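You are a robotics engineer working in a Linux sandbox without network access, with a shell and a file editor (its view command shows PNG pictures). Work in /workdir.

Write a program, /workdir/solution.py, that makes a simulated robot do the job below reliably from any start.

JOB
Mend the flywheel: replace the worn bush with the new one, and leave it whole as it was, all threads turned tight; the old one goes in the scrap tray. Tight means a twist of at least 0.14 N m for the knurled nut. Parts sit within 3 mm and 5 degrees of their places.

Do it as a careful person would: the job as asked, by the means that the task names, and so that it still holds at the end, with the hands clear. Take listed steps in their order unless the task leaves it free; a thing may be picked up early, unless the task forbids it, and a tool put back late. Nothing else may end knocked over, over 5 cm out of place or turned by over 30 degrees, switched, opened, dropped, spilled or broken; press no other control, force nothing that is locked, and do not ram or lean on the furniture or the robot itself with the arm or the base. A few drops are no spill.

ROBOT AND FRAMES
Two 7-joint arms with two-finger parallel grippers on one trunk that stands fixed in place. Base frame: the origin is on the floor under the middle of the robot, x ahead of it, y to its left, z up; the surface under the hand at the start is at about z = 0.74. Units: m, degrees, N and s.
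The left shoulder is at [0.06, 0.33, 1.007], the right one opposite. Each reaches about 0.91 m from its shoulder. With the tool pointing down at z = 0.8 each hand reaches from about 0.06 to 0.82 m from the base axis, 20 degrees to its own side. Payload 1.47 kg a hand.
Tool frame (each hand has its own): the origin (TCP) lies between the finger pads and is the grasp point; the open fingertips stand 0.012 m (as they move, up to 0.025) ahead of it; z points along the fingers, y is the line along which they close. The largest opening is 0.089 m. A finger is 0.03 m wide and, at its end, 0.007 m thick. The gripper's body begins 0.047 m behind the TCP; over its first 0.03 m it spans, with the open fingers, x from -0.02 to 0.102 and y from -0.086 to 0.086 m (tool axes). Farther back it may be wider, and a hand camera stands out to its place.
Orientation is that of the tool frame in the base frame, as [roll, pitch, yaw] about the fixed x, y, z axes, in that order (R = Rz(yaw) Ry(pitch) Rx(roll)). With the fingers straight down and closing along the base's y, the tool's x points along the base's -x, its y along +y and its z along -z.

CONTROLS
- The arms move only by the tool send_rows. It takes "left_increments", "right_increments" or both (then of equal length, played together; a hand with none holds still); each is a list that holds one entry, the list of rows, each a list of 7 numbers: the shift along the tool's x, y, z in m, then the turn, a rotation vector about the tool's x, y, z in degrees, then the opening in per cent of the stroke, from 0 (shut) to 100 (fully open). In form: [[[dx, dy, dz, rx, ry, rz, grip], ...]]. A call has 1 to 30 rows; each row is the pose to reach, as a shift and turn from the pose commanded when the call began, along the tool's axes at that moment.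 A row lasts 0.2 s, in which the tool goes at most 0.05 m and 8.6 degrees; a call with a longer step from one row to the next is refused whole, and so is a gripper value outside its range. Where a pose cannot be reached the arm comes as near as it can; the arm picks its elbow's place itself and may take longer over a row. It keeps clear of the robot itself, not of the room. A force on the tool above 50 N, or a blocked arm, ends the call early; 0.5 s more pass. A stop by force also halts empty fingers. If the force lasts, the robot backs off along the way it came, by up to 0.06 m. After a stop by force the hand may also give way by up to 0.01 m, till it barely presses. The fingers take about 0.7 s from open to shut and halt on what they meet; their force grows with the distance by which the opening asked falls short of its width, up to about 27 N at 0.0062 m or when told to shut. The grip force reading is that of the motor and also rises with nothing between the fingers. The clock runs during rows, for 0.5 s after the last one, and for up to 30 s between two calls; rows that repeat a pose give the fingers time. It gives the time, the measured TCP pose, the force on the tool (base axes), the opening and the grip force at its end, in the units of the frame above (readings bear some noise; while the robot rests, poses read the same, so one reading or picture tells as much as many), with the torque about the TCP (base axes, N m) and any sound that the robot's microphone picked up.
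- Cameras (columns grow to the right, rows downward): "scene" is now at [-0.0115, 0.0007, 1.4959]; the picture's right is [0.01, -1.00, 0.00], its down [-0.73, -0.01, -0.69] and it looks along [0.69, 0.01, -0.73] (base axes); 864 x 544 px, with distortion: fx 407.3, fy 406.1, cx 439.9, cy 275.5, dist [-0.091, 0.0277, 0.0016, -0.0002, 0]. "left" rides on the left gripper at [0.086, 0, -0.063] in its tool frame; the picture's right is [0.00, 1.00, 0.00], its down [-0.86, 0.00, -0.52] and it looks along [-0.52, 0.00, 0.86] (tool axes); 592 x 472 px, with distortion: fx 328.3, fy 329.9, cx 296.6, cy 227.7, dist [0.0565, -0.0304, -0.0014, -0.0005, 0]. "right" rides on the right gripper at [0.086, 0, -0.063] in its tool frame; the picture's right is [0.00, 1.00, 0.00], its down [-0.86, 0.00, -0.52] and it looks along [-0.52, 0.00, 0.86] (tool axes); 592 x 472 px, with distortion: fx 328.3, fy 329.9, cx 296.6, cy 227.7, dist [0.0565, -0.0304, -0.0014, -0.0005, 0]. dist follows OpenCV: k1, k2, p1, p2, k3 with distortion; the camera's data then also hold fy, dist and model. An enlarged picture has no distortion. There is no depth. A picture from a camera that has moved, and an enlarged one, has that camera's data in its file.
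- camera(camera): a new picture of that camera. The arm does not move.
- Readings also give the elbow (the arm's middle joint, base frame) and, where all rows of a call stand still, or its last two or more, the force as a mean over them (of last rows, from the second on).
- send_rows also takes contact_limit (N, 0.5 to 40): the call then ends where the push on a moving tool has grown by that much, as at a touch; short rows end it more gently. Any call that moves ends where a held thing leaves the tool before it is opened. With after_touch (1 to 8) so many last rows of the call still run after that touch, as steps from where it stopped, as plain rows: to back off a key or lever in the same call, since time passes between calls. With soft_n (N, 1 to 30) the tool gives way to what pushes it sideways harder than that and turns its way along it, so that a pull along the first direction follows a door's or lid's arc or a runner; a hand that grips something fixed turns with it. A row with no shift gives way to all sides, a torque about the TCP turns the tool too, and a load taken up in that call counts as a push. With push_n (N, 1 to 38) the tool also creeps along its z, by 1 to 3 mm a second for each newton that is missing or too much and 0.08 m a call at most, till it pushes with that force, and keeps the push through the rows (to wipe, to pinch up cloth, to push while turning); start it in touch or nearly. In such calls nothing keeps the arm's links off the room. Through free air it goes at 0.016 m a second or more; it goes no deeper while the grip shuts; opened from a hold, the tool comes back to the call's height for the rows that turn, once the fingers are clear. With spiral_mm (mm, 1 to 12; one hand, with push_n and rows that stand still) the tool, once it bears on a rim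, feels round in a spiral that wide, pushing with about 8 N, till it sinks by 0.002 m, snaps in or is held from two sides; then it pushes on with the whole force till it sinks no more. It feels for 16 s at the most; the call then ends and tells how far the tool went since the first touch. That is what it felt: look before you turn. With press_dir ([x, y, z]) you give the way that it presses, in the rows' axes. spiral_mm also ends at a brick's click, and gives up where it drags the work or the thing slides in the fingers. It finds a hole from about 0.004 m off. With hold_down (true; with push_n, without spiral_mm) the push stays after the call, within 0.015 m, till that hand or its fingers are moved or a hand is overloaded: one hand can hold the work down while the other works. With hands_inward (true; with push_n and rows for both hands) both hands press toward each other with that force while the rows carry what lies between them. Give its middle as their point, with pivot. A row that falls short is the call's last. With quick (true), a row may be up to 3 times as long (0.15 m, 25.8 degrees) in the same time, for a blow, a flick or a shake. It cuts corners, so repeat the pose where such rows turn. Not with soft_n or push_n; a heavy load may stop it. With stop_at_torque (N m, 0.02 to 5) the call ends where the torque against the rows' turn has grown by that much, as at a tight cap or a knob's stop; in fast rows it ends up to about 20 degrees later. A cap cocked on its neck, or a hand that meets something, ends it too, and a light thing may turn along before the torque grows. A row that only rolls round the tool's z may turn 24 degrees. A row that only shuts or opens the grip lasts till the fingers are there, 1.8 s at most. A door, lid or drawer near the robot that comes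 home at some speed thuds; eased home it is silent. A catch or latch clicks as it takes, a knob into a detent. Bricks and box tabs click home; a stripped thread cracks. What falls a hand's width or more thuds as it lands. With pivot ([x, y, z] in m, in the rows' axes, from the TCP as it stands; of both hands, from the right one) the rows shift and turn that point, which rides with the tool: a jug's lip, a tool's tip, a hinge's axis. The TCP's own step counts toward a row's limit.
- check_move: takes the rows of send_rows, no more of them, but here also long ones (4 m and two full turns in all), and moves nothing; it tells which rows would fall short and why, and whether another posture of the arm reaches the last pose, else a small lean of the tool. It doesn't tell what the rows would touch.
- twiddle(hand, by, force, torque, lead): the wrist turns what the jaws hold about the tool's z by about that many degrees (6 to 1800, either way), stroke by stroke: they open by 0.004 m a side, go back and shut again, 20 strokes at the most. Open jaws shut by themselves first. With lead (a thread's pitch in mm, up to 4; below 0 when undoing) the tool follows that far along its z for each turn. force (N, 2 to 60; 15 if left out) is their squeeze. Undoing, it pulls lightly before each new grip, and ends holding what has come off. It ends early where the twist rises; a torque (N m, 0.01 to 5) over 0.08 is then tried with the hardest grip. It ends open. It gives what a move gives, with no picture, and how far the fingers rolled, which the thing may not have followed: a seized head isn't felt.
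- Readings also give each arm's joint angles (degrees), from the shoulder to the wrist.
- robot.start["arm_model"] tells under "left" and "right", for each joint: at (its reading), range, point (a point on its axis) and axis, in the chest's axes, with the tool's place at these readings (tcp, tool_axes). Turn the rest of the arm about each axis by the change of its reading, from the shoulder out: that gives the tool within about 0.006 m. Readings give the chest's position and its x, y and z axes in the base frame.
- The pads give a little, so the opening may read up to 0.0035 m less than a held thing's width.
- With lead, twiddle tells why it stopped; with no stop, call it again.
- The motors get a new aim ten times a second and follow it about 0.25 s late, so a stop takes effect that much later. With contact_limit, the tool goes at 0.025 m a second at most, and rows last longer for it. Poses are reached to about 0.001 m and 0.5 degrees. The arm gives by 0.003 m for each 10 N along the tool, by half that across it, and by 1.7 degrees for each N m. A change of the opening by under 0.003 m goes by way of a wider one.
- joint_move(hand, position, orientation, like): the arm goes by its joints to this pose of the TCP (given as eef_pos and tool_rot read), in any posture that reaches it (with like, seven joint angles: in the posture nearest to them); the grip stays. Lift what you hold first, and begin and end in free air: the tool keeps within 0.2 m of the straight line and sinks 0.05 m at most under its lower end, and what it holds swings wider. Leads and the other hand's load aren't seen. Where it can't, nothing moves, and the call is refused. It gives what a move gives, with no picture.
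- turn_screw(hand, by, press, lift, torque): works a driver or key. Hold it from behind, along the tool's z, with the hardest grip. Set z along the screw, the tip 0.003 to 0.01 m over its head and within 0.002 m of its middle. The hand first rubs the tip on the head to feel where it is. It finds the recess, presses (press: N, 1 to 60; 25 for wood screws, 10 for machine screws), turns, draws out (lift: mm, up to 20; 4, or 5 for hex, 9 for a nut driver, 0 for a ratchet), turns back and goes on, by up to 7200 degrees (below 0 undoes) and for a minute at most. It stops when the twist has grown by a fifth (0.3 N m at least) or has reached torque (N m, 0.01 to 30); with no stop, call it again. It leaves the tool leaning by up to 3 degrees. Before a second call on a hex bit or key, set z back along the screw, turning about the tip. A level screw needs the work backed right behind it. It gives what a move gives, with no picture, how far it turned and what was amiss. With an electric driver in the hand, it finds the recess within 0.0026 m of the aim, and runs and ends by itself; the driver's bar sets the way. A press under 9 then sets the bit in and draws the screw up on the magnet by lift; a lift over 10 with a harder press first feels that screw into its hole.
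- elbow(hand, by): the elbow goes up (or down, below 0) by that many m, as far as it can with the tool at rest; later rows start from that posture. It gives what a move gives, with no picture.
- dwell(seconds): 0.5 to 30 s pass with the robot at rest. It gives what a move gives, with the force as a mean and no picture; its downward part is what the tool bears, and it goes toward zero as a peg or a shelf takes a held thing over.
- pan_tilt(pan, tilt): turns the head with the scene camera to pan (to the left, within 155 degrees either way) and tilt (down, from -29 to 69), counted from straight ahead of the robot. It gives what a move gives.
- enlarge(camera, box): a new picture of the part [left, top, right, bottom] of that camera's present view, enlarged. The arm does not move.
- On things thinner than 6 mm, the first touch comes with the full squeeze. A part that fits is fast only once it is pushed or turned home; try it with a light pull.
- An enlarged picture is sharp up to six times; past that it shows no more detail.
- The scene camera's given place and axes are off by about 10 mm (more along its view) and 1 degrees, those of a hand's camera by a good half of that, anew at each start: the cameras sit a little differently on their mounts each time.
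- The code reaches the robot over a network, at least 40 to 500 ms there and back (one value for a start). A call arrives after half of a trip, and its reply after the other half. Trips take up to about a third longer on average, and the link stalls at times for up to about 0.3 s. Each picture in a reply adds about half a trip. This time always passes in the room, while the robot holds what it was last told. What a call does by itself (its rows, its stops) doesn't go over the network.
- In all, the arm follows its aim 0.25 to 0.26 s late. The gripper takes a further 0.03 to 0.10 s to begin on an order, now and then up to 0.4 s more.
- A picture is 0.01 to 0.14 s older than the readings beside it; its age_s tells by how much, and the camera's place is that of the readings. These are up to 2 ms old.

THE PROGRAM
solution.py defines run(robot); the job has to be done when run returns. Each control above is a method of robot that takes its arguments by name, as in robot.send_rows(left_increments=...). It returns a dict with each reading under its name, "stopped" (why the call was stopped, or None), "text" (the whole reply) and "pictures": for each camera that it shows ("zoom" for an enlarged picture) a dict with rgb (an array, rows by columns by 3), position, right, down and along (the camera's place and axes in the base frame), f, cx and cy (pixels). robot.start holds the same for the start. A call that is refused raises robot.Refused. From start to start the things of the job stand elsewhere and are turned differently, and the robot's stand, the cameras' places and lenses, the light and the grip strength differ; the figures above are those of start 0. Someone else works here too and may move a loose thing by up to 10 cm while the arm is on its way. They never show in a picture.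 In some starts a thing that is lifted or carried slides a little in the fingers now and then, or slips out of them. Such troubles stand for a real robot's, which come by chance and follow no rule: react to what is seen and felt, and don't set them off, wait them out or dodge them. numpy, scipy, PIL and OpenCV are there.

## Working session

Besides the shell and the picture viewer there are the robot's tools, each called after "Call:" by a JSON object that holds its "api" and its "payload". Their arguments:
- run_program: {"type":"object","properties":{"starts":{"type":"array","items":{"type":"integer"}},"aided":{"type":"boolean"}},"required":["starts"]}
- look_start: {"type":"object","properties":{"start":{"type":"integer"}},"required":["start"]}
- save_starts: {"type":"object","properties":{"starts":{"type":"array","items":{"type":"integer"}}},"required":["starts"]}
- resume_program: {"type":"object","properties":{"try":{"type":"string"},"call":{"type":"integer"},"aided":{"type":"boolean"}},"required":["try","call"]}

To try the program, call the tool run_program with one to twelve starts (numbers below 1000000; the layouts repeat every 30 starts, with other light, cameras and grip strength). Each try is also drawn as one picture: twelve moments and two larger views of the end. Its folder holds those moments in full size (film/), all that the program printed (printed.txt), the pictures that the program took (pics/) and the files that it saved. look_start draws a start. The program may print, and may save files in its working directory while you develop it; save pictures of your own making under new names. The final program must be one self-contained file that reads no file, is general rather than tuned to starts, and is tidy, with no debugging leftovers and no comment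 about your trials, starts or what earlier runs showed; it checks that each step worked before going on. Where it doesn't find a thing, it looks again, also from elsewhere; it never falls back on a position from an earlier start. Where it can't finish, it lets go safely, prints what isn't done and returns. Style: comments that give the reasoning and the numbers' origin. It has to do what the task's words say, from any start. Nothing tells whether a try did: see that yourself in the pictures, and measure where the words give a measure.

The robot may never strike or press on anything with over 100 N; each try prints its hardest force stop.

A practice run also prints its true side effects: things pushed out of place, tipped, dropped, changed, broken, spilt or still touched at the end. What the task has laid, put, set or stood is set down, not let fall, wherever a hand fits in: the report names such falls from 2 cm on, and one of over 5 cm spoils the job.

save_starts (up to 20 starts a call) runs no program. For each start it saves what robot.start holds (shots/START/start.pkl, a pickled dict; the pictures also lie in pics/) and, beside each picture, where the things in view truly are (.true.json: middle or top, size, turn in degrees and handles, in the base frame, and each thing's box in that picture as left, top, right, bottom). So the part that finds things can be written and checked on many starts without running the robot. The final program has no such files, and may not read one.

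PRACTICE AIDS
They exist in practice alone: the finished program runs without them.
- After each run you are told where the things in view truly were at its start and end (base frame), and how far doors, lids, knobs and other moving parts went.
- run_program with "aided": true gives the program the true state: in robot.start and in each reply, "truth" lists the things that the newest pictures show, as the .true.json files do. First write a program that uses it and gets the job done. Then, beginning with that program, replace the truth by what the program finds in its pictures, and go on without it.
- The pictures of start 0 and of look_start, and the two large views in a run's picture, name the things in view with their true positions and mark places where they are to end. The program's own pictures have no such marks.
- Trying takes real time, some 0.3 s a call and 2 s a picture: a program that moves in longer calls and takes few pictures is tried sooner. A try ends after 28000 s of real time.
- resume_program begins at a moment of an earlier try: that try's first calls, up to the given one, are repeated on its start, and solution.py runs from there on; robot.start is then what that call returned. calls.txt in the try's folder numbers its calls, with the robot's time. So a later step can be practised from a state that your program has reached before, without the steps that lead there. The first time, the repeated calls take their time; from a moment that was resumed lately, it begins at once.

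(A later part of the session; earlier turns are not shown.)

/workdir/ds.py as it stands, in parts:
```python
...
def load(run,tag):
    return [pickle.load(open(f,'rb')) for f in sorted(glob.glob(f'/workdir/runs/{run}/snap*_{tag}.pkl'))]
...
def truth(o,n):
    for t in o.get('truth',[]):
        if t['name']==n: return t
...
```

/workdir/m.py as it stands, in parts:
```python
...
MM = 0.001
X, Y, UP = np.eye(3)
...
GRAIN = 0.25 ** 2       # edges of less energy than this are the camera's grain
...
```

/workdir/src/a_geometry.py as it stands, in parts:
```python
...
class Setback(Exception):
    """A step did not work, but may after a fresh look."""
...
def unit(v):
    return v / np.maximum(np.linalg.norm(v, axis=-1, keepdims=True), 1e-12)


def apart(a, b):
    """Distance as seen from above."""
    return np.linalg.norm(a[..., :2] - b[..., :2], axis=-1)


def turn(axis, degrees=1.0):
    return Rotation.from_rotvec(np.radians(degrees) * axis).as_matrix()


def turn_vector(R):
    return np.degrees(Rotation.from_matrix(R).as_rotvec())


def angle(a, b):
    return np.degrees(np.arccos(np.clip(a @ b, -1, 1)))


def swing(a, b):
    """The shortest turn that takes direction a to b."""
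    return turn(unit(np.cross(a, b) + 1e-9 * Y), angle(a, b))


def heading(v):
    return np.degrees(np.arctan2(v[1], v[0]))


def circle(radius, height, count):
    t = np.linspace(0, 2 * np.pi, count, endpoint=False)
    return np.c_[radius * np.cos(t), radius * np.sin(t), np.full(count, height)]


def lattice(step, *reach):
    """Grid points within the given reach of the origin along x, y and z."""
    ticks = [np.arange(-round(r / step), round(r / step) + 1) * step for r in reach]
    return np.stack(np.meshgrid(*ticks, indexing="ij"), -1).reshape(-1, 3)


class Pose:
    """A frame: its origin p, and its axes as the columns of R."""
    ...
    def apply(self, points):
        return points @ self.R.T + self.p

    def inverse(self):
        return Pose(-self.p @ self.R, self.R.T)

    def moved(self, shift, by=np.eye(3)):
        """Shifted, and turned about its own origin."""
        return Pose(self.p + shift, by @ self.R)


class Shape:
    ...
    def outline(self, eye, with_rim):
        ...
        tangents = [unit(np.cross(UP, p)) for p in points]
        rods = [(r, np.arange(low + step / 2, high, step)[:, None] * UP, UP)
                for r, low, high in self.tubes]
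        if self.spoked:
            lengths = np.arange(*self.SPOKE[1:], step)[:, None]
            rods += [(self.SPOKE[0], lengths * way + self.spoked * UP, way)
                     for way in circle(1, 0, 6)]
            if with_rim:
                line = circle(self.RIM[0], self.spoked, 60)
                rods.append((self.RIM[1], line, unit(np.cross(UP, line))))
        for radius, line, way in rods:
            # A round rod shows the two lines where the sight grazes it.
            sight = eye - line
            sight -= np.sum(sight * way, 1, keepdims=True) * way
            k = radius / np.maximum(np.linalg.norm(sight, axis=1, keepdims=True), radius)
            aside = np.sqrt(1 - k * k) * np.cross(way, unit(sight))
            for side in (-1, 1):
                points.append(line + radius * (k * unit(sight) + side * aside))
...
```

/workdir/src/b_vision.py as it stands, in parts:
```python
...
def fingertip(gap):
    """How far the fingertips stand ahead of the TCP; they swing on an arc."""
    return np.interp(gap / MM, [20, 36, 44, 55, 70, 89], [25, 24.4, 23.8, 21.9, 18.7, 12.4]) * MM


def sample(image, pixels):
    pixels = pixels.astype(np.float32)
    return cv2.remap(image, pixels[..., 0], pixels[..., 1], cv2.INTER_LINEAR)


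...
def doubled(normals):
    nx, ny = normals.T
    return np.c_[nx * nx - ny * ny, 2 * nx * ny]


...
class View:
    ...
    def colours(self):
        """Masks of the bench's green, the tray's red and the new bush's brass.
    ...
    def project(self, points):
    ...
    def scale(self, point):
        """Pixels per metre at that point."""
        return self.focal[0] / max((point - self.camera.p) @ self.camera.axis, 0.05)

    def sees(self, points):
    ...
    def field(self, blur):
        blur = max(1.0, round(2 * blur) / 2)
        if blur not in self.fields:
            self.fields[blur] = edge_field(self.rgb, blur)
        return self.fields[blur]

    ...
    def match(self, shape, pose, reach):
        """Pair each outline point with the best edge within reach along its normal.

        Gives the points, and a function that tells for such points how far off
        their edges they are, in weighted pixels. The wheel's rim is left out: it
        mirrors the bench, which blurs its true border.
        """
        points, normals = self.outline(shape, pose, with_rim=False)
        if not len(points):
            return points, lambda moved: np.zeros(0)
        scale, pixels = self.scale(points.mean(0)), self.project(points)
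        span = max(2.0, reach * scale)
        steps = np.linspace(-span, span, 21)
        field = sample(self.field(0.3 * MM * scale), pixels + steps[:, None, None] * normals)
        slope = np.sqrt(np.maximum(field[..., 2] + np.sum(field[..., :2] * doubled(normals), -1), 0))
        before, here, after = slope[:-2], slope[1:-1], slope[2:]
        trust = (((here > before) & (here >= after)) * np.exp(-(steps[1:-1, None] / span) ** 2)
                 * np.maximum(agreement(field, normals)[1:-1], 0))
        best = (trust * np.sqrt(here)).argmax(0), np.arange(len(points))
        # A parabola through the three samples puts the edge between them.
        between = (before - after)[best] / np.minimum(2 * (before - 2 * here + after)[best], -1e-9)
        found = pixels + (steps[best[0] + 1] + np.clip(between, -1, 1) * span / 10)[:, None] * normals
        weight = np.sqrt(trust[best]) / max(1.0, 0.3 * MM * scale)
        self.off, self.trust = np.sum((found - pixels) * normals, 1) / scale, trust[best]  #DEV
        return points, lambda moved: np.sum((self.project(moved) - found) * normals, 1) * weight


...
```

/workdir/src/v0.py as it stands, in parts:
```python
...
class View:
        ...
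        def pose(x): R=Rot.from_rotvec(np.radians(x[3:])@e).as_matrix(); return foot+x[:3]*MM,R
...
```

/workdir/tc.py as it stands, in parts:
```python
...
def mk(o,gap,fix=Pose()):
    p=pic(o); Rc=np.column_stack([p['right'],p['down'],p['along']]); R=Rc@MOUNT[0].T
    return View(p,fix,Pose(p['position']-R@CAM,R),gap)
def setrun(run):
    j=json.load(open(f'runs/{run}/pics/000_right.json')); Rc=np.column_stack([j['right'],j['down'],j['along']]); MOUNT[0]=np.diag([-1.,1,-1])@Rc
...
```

View /workdir/pics/a.png

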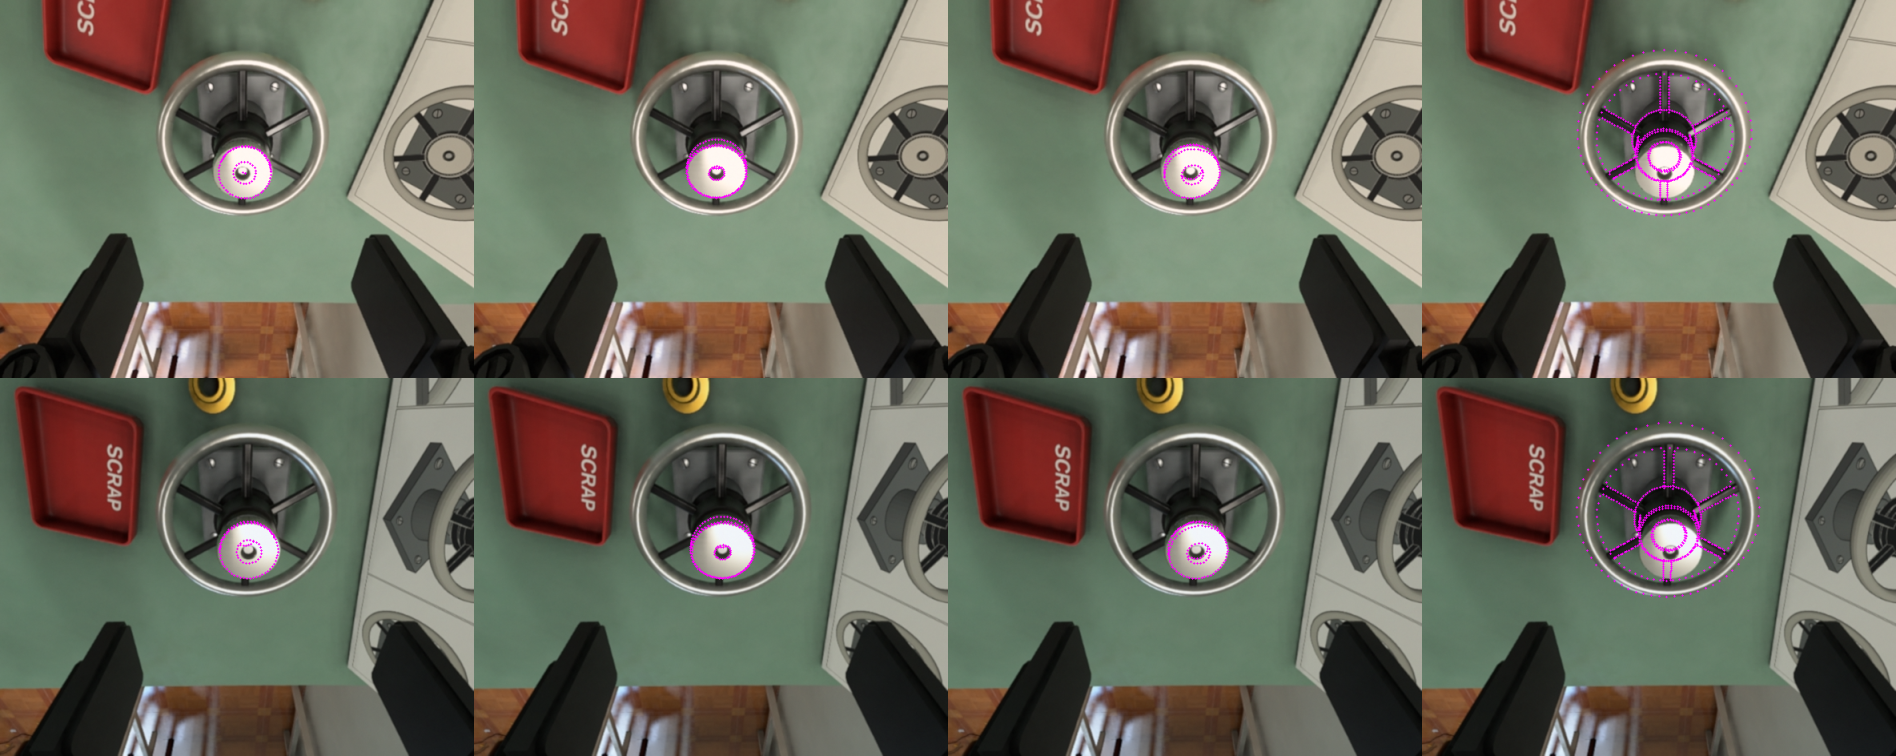

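```bash
cd /workdir && cat > t10.py <<'E'
from tc import *
C=pickle.load(open('cal2.pkl','rb')); D=[]
for run in ['017_start31','016_start23']:
    setrun(run); fix=Pose(*C[run][:2]); O=load(run,'cal'); print(truth(O[0],'spoked wheel')); D+=[(mk(O[i],.089,fix),Pose(*C[run][2:])) for i in (0,2,4,6,8)]
res=[]
def sc(R,h,r):
    s=[]
    for v,p in D:
        line=p.apply(circle(R*MM,h*MM,60)); way=unit(np.cross(UP,line-p.p)); si=v.camera.p-line; si-=np.sum(si*way,1,keepdims=True)*way; k=r*MM/np.linalg.norm(si,axis=1,keepdims=True)
        for sd in(-1,1):
            P=line+r*MM*(k*unit(si)+sd*np.sqrt(1-k*k)*np.cross(way,unit(si))); n=unit(v.project(P+1e-4*way)-v.project(P))[:,::-1]*[1,-1]
            F=sample(v.field(1),v.project(P)[None])[0]; s.append((np.sum(F[:,:2]*doubled(n),1)/np.sqrt(F[:,2]+GRAIN))[v.sees(P)].mean())
    return np.mean(s)
from scipy.optimize import minimize
for x0 in([55,62,5],[54,64,6],[56,61,6]):
    r=minimize(lambda x:-sc(*x),x0,method='Nelder-Mead',options=dict(xatol=.05,fatol=1e-3,initial_simplex=np.array(x0)+np.vstack([np.zeros(3),np.eye(3)]))); print(r.x,r.fun)
E
OMP_NUM_THREADS=1 python t10.py
```

```text
{'name': 'spoked wheel', 'centre': [0.617, -0.103, 0.804], 'size': [0.134, 0.132, 0.032], 'yaw': -90.0, 'tilt': 0, 'foot_top_z': [0.788, 0.82]}
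{'name': 'spoked wheel', 'centre': [0.717, -0.153, 0.804], 'size': [0.134, 0.132, 0.032], 'yaw': -90.0, 'tilt': 0, 'foot_top_z': [0.788, 0.82]}
[59.4  65.11  0.01] -1.0578600421684174
[61.28 67.99  0.8 ] -0.7973968259183393
[59.39 65.06  0.  ] -1.0578180392286423
```

```bash
cd /workdir && python - <<'E'
s=open('t10.py').read()
s=s[:s.index('from scipy.optimize')].replace("v.field(1)","v.field(0.6*MM*v.scale(p.p))").replace("np.sqrt(F[:,2]+GRAIN)","(F[:,2]+GRAIN)").replace("print(truth(O[0],'spoked wheel')); ","")
s+='''
res=[(round(float(sc(60,h,r)),2),h,r) for h in (60,60.7,61.5,62,63,64,65,66) for r in (4,4.5,5,5.5,6,6.5,7)]
print(sorted(res)[::-1][:8],[x for x in res if x[2]==7])
'''
open('t10.py','w').write(s)
E
OMP_NUM_THREADS=1 python t10.py
```

```text
[(0.59, 65, 4), (0.59, 64, 4), (0.58, 63, 4), (0.57, 60.7, 5), (0.57, 60, 5), (0.57, 60, 4.5), (0.56, 60.7, 4.5), (0.56, 60, 4)] [(0.28, 60, 7), (0.3, 60.7, 7), (0.33, 61.5, 7), (0.32, 62, 7), (0.29, 63, 7), (0.26, 64, 7), (0.24, 65, 7), (0.23, 66, 7)]
```

```bash
cd /workdir && python - <<'E'
s=open('src/a_geometry.py').read()
s=s.replace('''                line = circle(self.RIM[0], self.spoked, 60)
                rods.append((self.RIM[1], line,''','''                # Only the rim's middle shows: its flanks mirror the bench.
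                line = circle(self.RIM[0], self.spoked, 60)
                rods.append((0.7 * self.RIM[1], line,''')
open('src/a_geometry.py','w').write(s)
s=open('src/b_vision.py').read()
s=s.replace('''in weighted pixels. The wheel's rim is left out: it
        mirrors the bench, which blurs its true border.''','''in weighted pixels. The wheel's rim is too vague for this.''')
open('src/b_vision.py','w').write(s)
E
cat > src/c_chart.py <<'E'


# ---------------------------------------------------------- room for the hand

class Chart:
    """How high things stand on the bench, cell by cell."""

    CELL = 2.5 * MM
    GRID = (lattice(CELL, 0.5, 0.65, 0) + [0.6, -0.1, 0]).reshape(401, 521, 3)
    MARGINS = np.array([0, 5, 12.5, 25]) * MM
    PENALTIES = np.array([30, 5, 1.5, 0.5])     # for coming within each margin of a thing

    def __init__(self, ground, bodies):
        heights = ground.astype(np.float32)
        for body in bodies:
            np.maximum.at(heights, self.cells(body), body[:, 2])
        self.layers = np.array([self.widened(heights, margin) for margin in self.MARGINS])

    @classmethod
    def cells(cls, points):
        index = np.round((points - cls.GRID[0, 0])[..., :2] / cls.CELL).astype(int)
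        return tuple(np.moveaxis(np.clip(index, 0, np.array(cls.GRID.shape[:2]) - 1), -1, 0))

    @classmethod
    def widened(cls, heights, margin):
        size = 2 * round(margin / cls.CELL) + 1
        return cv2.dilate(heights, cv2.getStructuringElement(cv2.MORPH_ELLIPSE, (size, size)))

    @classmethod
    def depth_in(cls, mask):
        """For each cell, how far it is to the mask's border."""
        return cv2.distanceTransform(mask.astype(np.uint8), cv2.DIST_L2, 5) * cls.CELL

    def overlaps(self, points):
        """For each margin, how far the points would have to rise to be clear."""
        return np.max(self.layers[(slice(None), *self.cells(points))] - points[:, 2], 1)

    def crowding(self, points):
        return self.PENALTIES @ np.clip(self.overlaps(points) / (3 * MM), 0, 2)


def clutter_heights(view, bench, known):
    """Chart heights of whatever the head camera shows, but bench and the known points.

    A thing is no higher than where green shows behind it. That leaves the
    leaflets unbounded; they lean back, rising by 2 in 1 from their foot.
    """
    explained = np.zeros(view.rgb.shape[:2], np.float32)
    columns, rows = view.project(known[view.sees(known)]).astype(int).T
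    explained[rows, columns] = 1
    size = 2 * int(0.01 * view.scale(known[0])) + 1
    bare = np.maximum(view.colours["green"], cv2.dilate(explained, np.ones((size, size))))
    bare = cv2.morphologyEx(bare, cv2.MORPH_CLOSE, np.ones((5, 5)))
    covered = np.logical_and.accumulate(
        [sample(bare, view.project(Chart.GRID + (bench + h) * UP)) < 0.5
         for h in np.arange(0, 0.28, 0.02)])
    heights = np.minimum(0.02 * covered.sum(0), 0.04 + 2 * Chart.depth_in(covered[0]))
    # What is out of view is no place to park on, but no wall either.
    return bench + np.where(view.sees(Chart.GRID + bench * UP), heights, 0.02)


def hand_points(gap):
    """The hand's outside in the tool frame, about 8 mm apart."""
    def box(*spans):
        ticks = [np.linspace(a, b, 2 + int(abs(b - a) / 0.009)) for a, b in spans]
        points = np.stack(np.meshgrid(*ticks), -1).reshape(-1, 3)
        return points[np.any(points[..., None] == np.array(spans), (1, 2))]

    face, tip = gap / 2, fingertip(gap)
    half = np.vstack([
        box((-0.015, 0.015), (face, face + 0.008), (tip - 0.02, tip)),              # pad
        box((-0.015, 0.015), (face, face + 0.014), (tip - 0.04, tip - 0.02)),
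        box((-0.012, 0.012), (face, face + 0.03), (-0.047, tip - 0.04)),            # knuckle
        box((-0.02, 0.02), (0, 0.07 + 0.36 * face), (-0.09, -0.047)),               # body
        box((0.02, 0.105), (0, 0.03), (-0.1, -0.047)),                              # camera
        box((-0.045, 0.045), (0, 0.06), (-0.16, -0.085))])                          # wrist
    return np.vstack([half, half * [1, -1, 1]])
E
cat > src/d_arm.py <<'E'


# ----------------------------------------------------------------------- arm

SHOULDER = np.array([0.06, -0.33, 1.007])
# The wrist's roll: 0 with the camera toward the shoulder, growing clockwise as
# seen from above. The last joint's stops lie 5 degrees either side of 0.
ROLL_FROM, ROLL_TO = 25, 335


def tool_pose(point, roll, pointing=-UP):
    upright = turn(UP, heading(point - SHOULDER) - roll) @ np.diag([-1.0, 1, -1])
    return Pose(point, swing(-UP, pointing) @ upright)


def roll_of(tool):
    camera_side = swing(tool.axis, -UP) @ tool.R[:, 0]
    return (heading(tool.p - SHOULDER) + 180 - heading(camera_side)) % 360


def spare_reach(tool):
    """Upper arm and forearm span 0.649 m, to 0.247 behind and 0.076 beside the TCP."""
    wrist = tool.inverse().apply(SHOULDER) + 0.247 * UP
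    return 0.649 - np.hypot(np.hypot(*wrist[:2]) - 0.076, wrist[2])


def awkwardness(tool):
    """A pose's cost to the arm: 1 for each 15 degrees of lean, more near its limits."""
    lean = angle(tool.axis, -UP)
    if lean > 62:
        return np.inf
    spare = min(spare_reach(tool), spare_reach(tool.moved(0.06 * UP)))
    roll = roll_of(tool)
    if spare < 0.004 or not ROLL_FROM - 5 <= roll <= ROLL_TO + 5:
        return np.inf
    return lean / 15 + max(0, 0.02 - spare) * 50 + roll / 300


class Arm:
    """The right arm, with its newest readings."""

    def __init__(self, robot):
        self.robot = robot
        self.opening = 100
        self.load = None        # the width of what the fingers hold
        self.read(robot.start)

    def read(self, reply):
        self.pose = Pose(reply["right_eef_pos"], Rotation.from_euler(
            "xyz", reply["right_tool_rot"], degrees=True).as_matrix())
        self.gap = reply["right_finger_gap"]
        self.force = np.array(reply.get("right_mean force", reply["right_wrist_force"]))
        self.twist = reply["right_moment"][2]

    def rows_to(self, poses):
        steps = [self.pose.inverse() @ pose for pose in poses]
        return [np.r_[step.p, turn_vector(step.R), self.opening].tolist() for step in steps]

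    def send(self, rows, **options):
        """Play the rows; tell whether a limit among the options ended them."""
        reply = self.robot.send_rows(right_increments=[rows], **options)
        self.read(reply)
        if self.load and self.gap < 0.7 * self.load:
            self.load = None
            raise Setback("it slipped out of the fingers")
        if "out of reach" in reply["text"]:
            raise Setback("the arm fell short")
        if reply["stopped"] and not options:
            raise Setback(reply["stopped"])
        return bool(reply["stopped"])

    def follow(self, poses, **options):
        return any(self.send(self.rows_to(poses[i:i + 30]), **options)
                   for i in range(0, len(poses), 30))

    def route(self, goal, step):
        """A straight way, on which the wrist never rolls across its stops."""
        start = self.pose
        rolls = np.array([roll_of(start), roll_of(goal)])
        swept = abs(heading(goal.p - SHOULDER) - heading(start.p - SHOULDER) - rolls[1] + rolls[0])
        count = max(np.linalg.norm(goal.p - start.p) / step,
                    (swept + 1.5 * angle(start.axis, goal.axis)) / 7)
        return [tool_pose(start.p + t * (goal.p - start.p), rolls @ [1 - t, t],
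                          unit(start.axis + t * (goal.axis - start.axis)))
                for t in np.linspace(0, 1, 2 + int(count))[1:]]

    def move(self, goal, step=0.02):
        # Two more rows let the arm catch up with its aim.
        self.follow(self.route(goal, step) + [goal] * 2)

    def align(self, goal):
        """Move, and again until the pose reads right to 0.3 mm."""
        for _ in range(3):
            self.move(goal)
            if np.linalg.norm(self.pose.p - goal.p) < 0.3 * MM:
                return

    def probe(self, goal, step, newtons):
        """Move until something resists; tell whether something did."""
        return self.follow(self.route(goal, step) + [goal], contact_limit=newtons)

    def roll(self, degrees, advance=0.0, step=24, **options):
        shares = np.linspace(0, 1, 2 + int(abs(degrees) / step))[1:]
        return self.send([[0, 0, float(advance * s), 0, 0, float(degrees * s), self.opening]
                          for s in shares], **options)

    def rest(self, rows=3):
        """Stand still, which also gives the force as a mean."""
        self.send([[0, 0, 0, 0, 0, 0, self.opening]] * rows)

    def open(self, gap):
        self.load, self.opening = None, float(min(100, 100 * gap / 0.089))
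        self.rest(1)

    def grip(self, width):
        self.opening = 0
        self.rest(1)
        if abs(self.gap - width) > 3.5 * MM:
            raise Setback(f"the fingers closed to {self.gap / MM:.0f} mm, not {width / MM:.0f}")
        self.load = width

    def reaches(self, *poses):
        route = self.route(poses[0], 0.1)
        rows = self.rows_to(route[::1 + len(route) // 8] + list(poses))
        return "every row is in reach" in self.robot.check_move(right_increments=[rows])["text"]

    def stand_aside(self):
        """Out of the head camera's view, with the elbow straight above the arm's line:
        that posture has the longest reach and leaves the roll to the last joint."""
        self.read(self.robot.joint_move(hand="right", position=[0.45, -0.42, 1.06],
                                        orientation=[180, 0, 130], like=[-13, 0, 0, 90, 0, 90, -143]))


def withdraw_left_hand(robot):
    """The left hand only has to clear the view and the right arm's way."""
    tool = Pose(robot.start["left_eef_pos"], Rotation.from_euler(
        "xyz", robot.start["left_tool_rot"], degrees=True).as_matrix())
    shift = tool.inverse().apply(np.array([0.3, 0.5, 1.1]))
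    shares = np.linspace(0, 1, 2 + int(np.linalg.norm(shift) / 0.04))[1:]
    robot.send_rows(left_increments=[[[*(s * shift).tolist(), 0, 0, 0, 100] for s in shares]])
E
grep -h "turned\|rest" runs/017_start31/log.txt | tail -13 | cut -c1-170; grep -h "^fit\|^put" runs/017_start31/log.txt; python - <<'E'
import pickle
o=pickle.load(open('/workdir/shots/0/start.pkl','rb')); print(o['arm_model']['right']['range'])
E
```

```text
turned 54.8 [0.6, 0.0, 857.9] [-179.9, 0.2, -179.7] [ 2.5 -0.5 -2.1] [-0.01, -0.07, -0.01] 0.0385 -155.5 
turned 64.9 [0.3, 0.2, 857.6] [-179.8, 0.0, -179.7] [-3.2 -0.9  0.9] [0.0, 0.08, -0.05] 0.0397 -156.2 
turned 74.1 [0.2, 0.0, 858.1] [179.9, -0.1, 179.8] [-0.4 -0.1 -0.1] [0.04, -0.15, 0.01] 0.0389 -155.9 
turned 83.8 [0.0, 0.1, 859.9] [-179.6, 0.2, -179.7] [ 1.4 -2.9  0.3] [-0.05, -0.08, -0.05] 0.0394 -155.9 
turned 94.1 [-0.2, 0.1, 860.2] [-179.9, -0.1, -179.9] [ 1.2  1.8 -0.5] [0.05, -0.03, 0.0] 0.0393 -155.7 
turned 103.5 [0.0, 0.0, 861.0] [-179.9, 0.3, -179.8] [2.3 1.3 2. ] [0.18, -0.01, -0.03] 0.0397 -155.8 
turned 113.7 [-0.3, 0.0, 861.5] [179.9, 0.2, -179.9] [-2.5  0.  -0.3] [0.01, 0.0, -0.02] 0.0397 -156.2 
turned 125.0 [0.5, 0.1, 864.4] [-179.9, -0.3, -179.9] [-3.4  1.3  0. ] [0.03, 0.03, 0.01] 0.0389 -155.7 
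put nut 137.9 [ 0.3772 -0.1821  0.7684]
put ring 160.8 [ 0.3767 -0.1028  0.7648]
put wheel 184.0 [0.3574 0.027  0.7829]
put worn 205.6 [ 0.5171 -0.0105  0.7839]
fit new 228.6 [ 0.6152 -0.1025  0.8333] 0.822
fit wheel 254.7 [ 0.617  -0.1026  0.8277] 0.829
fit ring 278.0 [ 0.6191 -0.1026  0.8474] 0.8455
fit nut 301.3 [ 0.6171 -0.1033  0.8654] 0.8627
[[-175.0, 175.0], [-116.0, 118.0], [-175.0, 175.0], [-3.0, 181.0], [-175.0, 175.0], [-95.0, 178.0], [-175.0, 175.0]]
```

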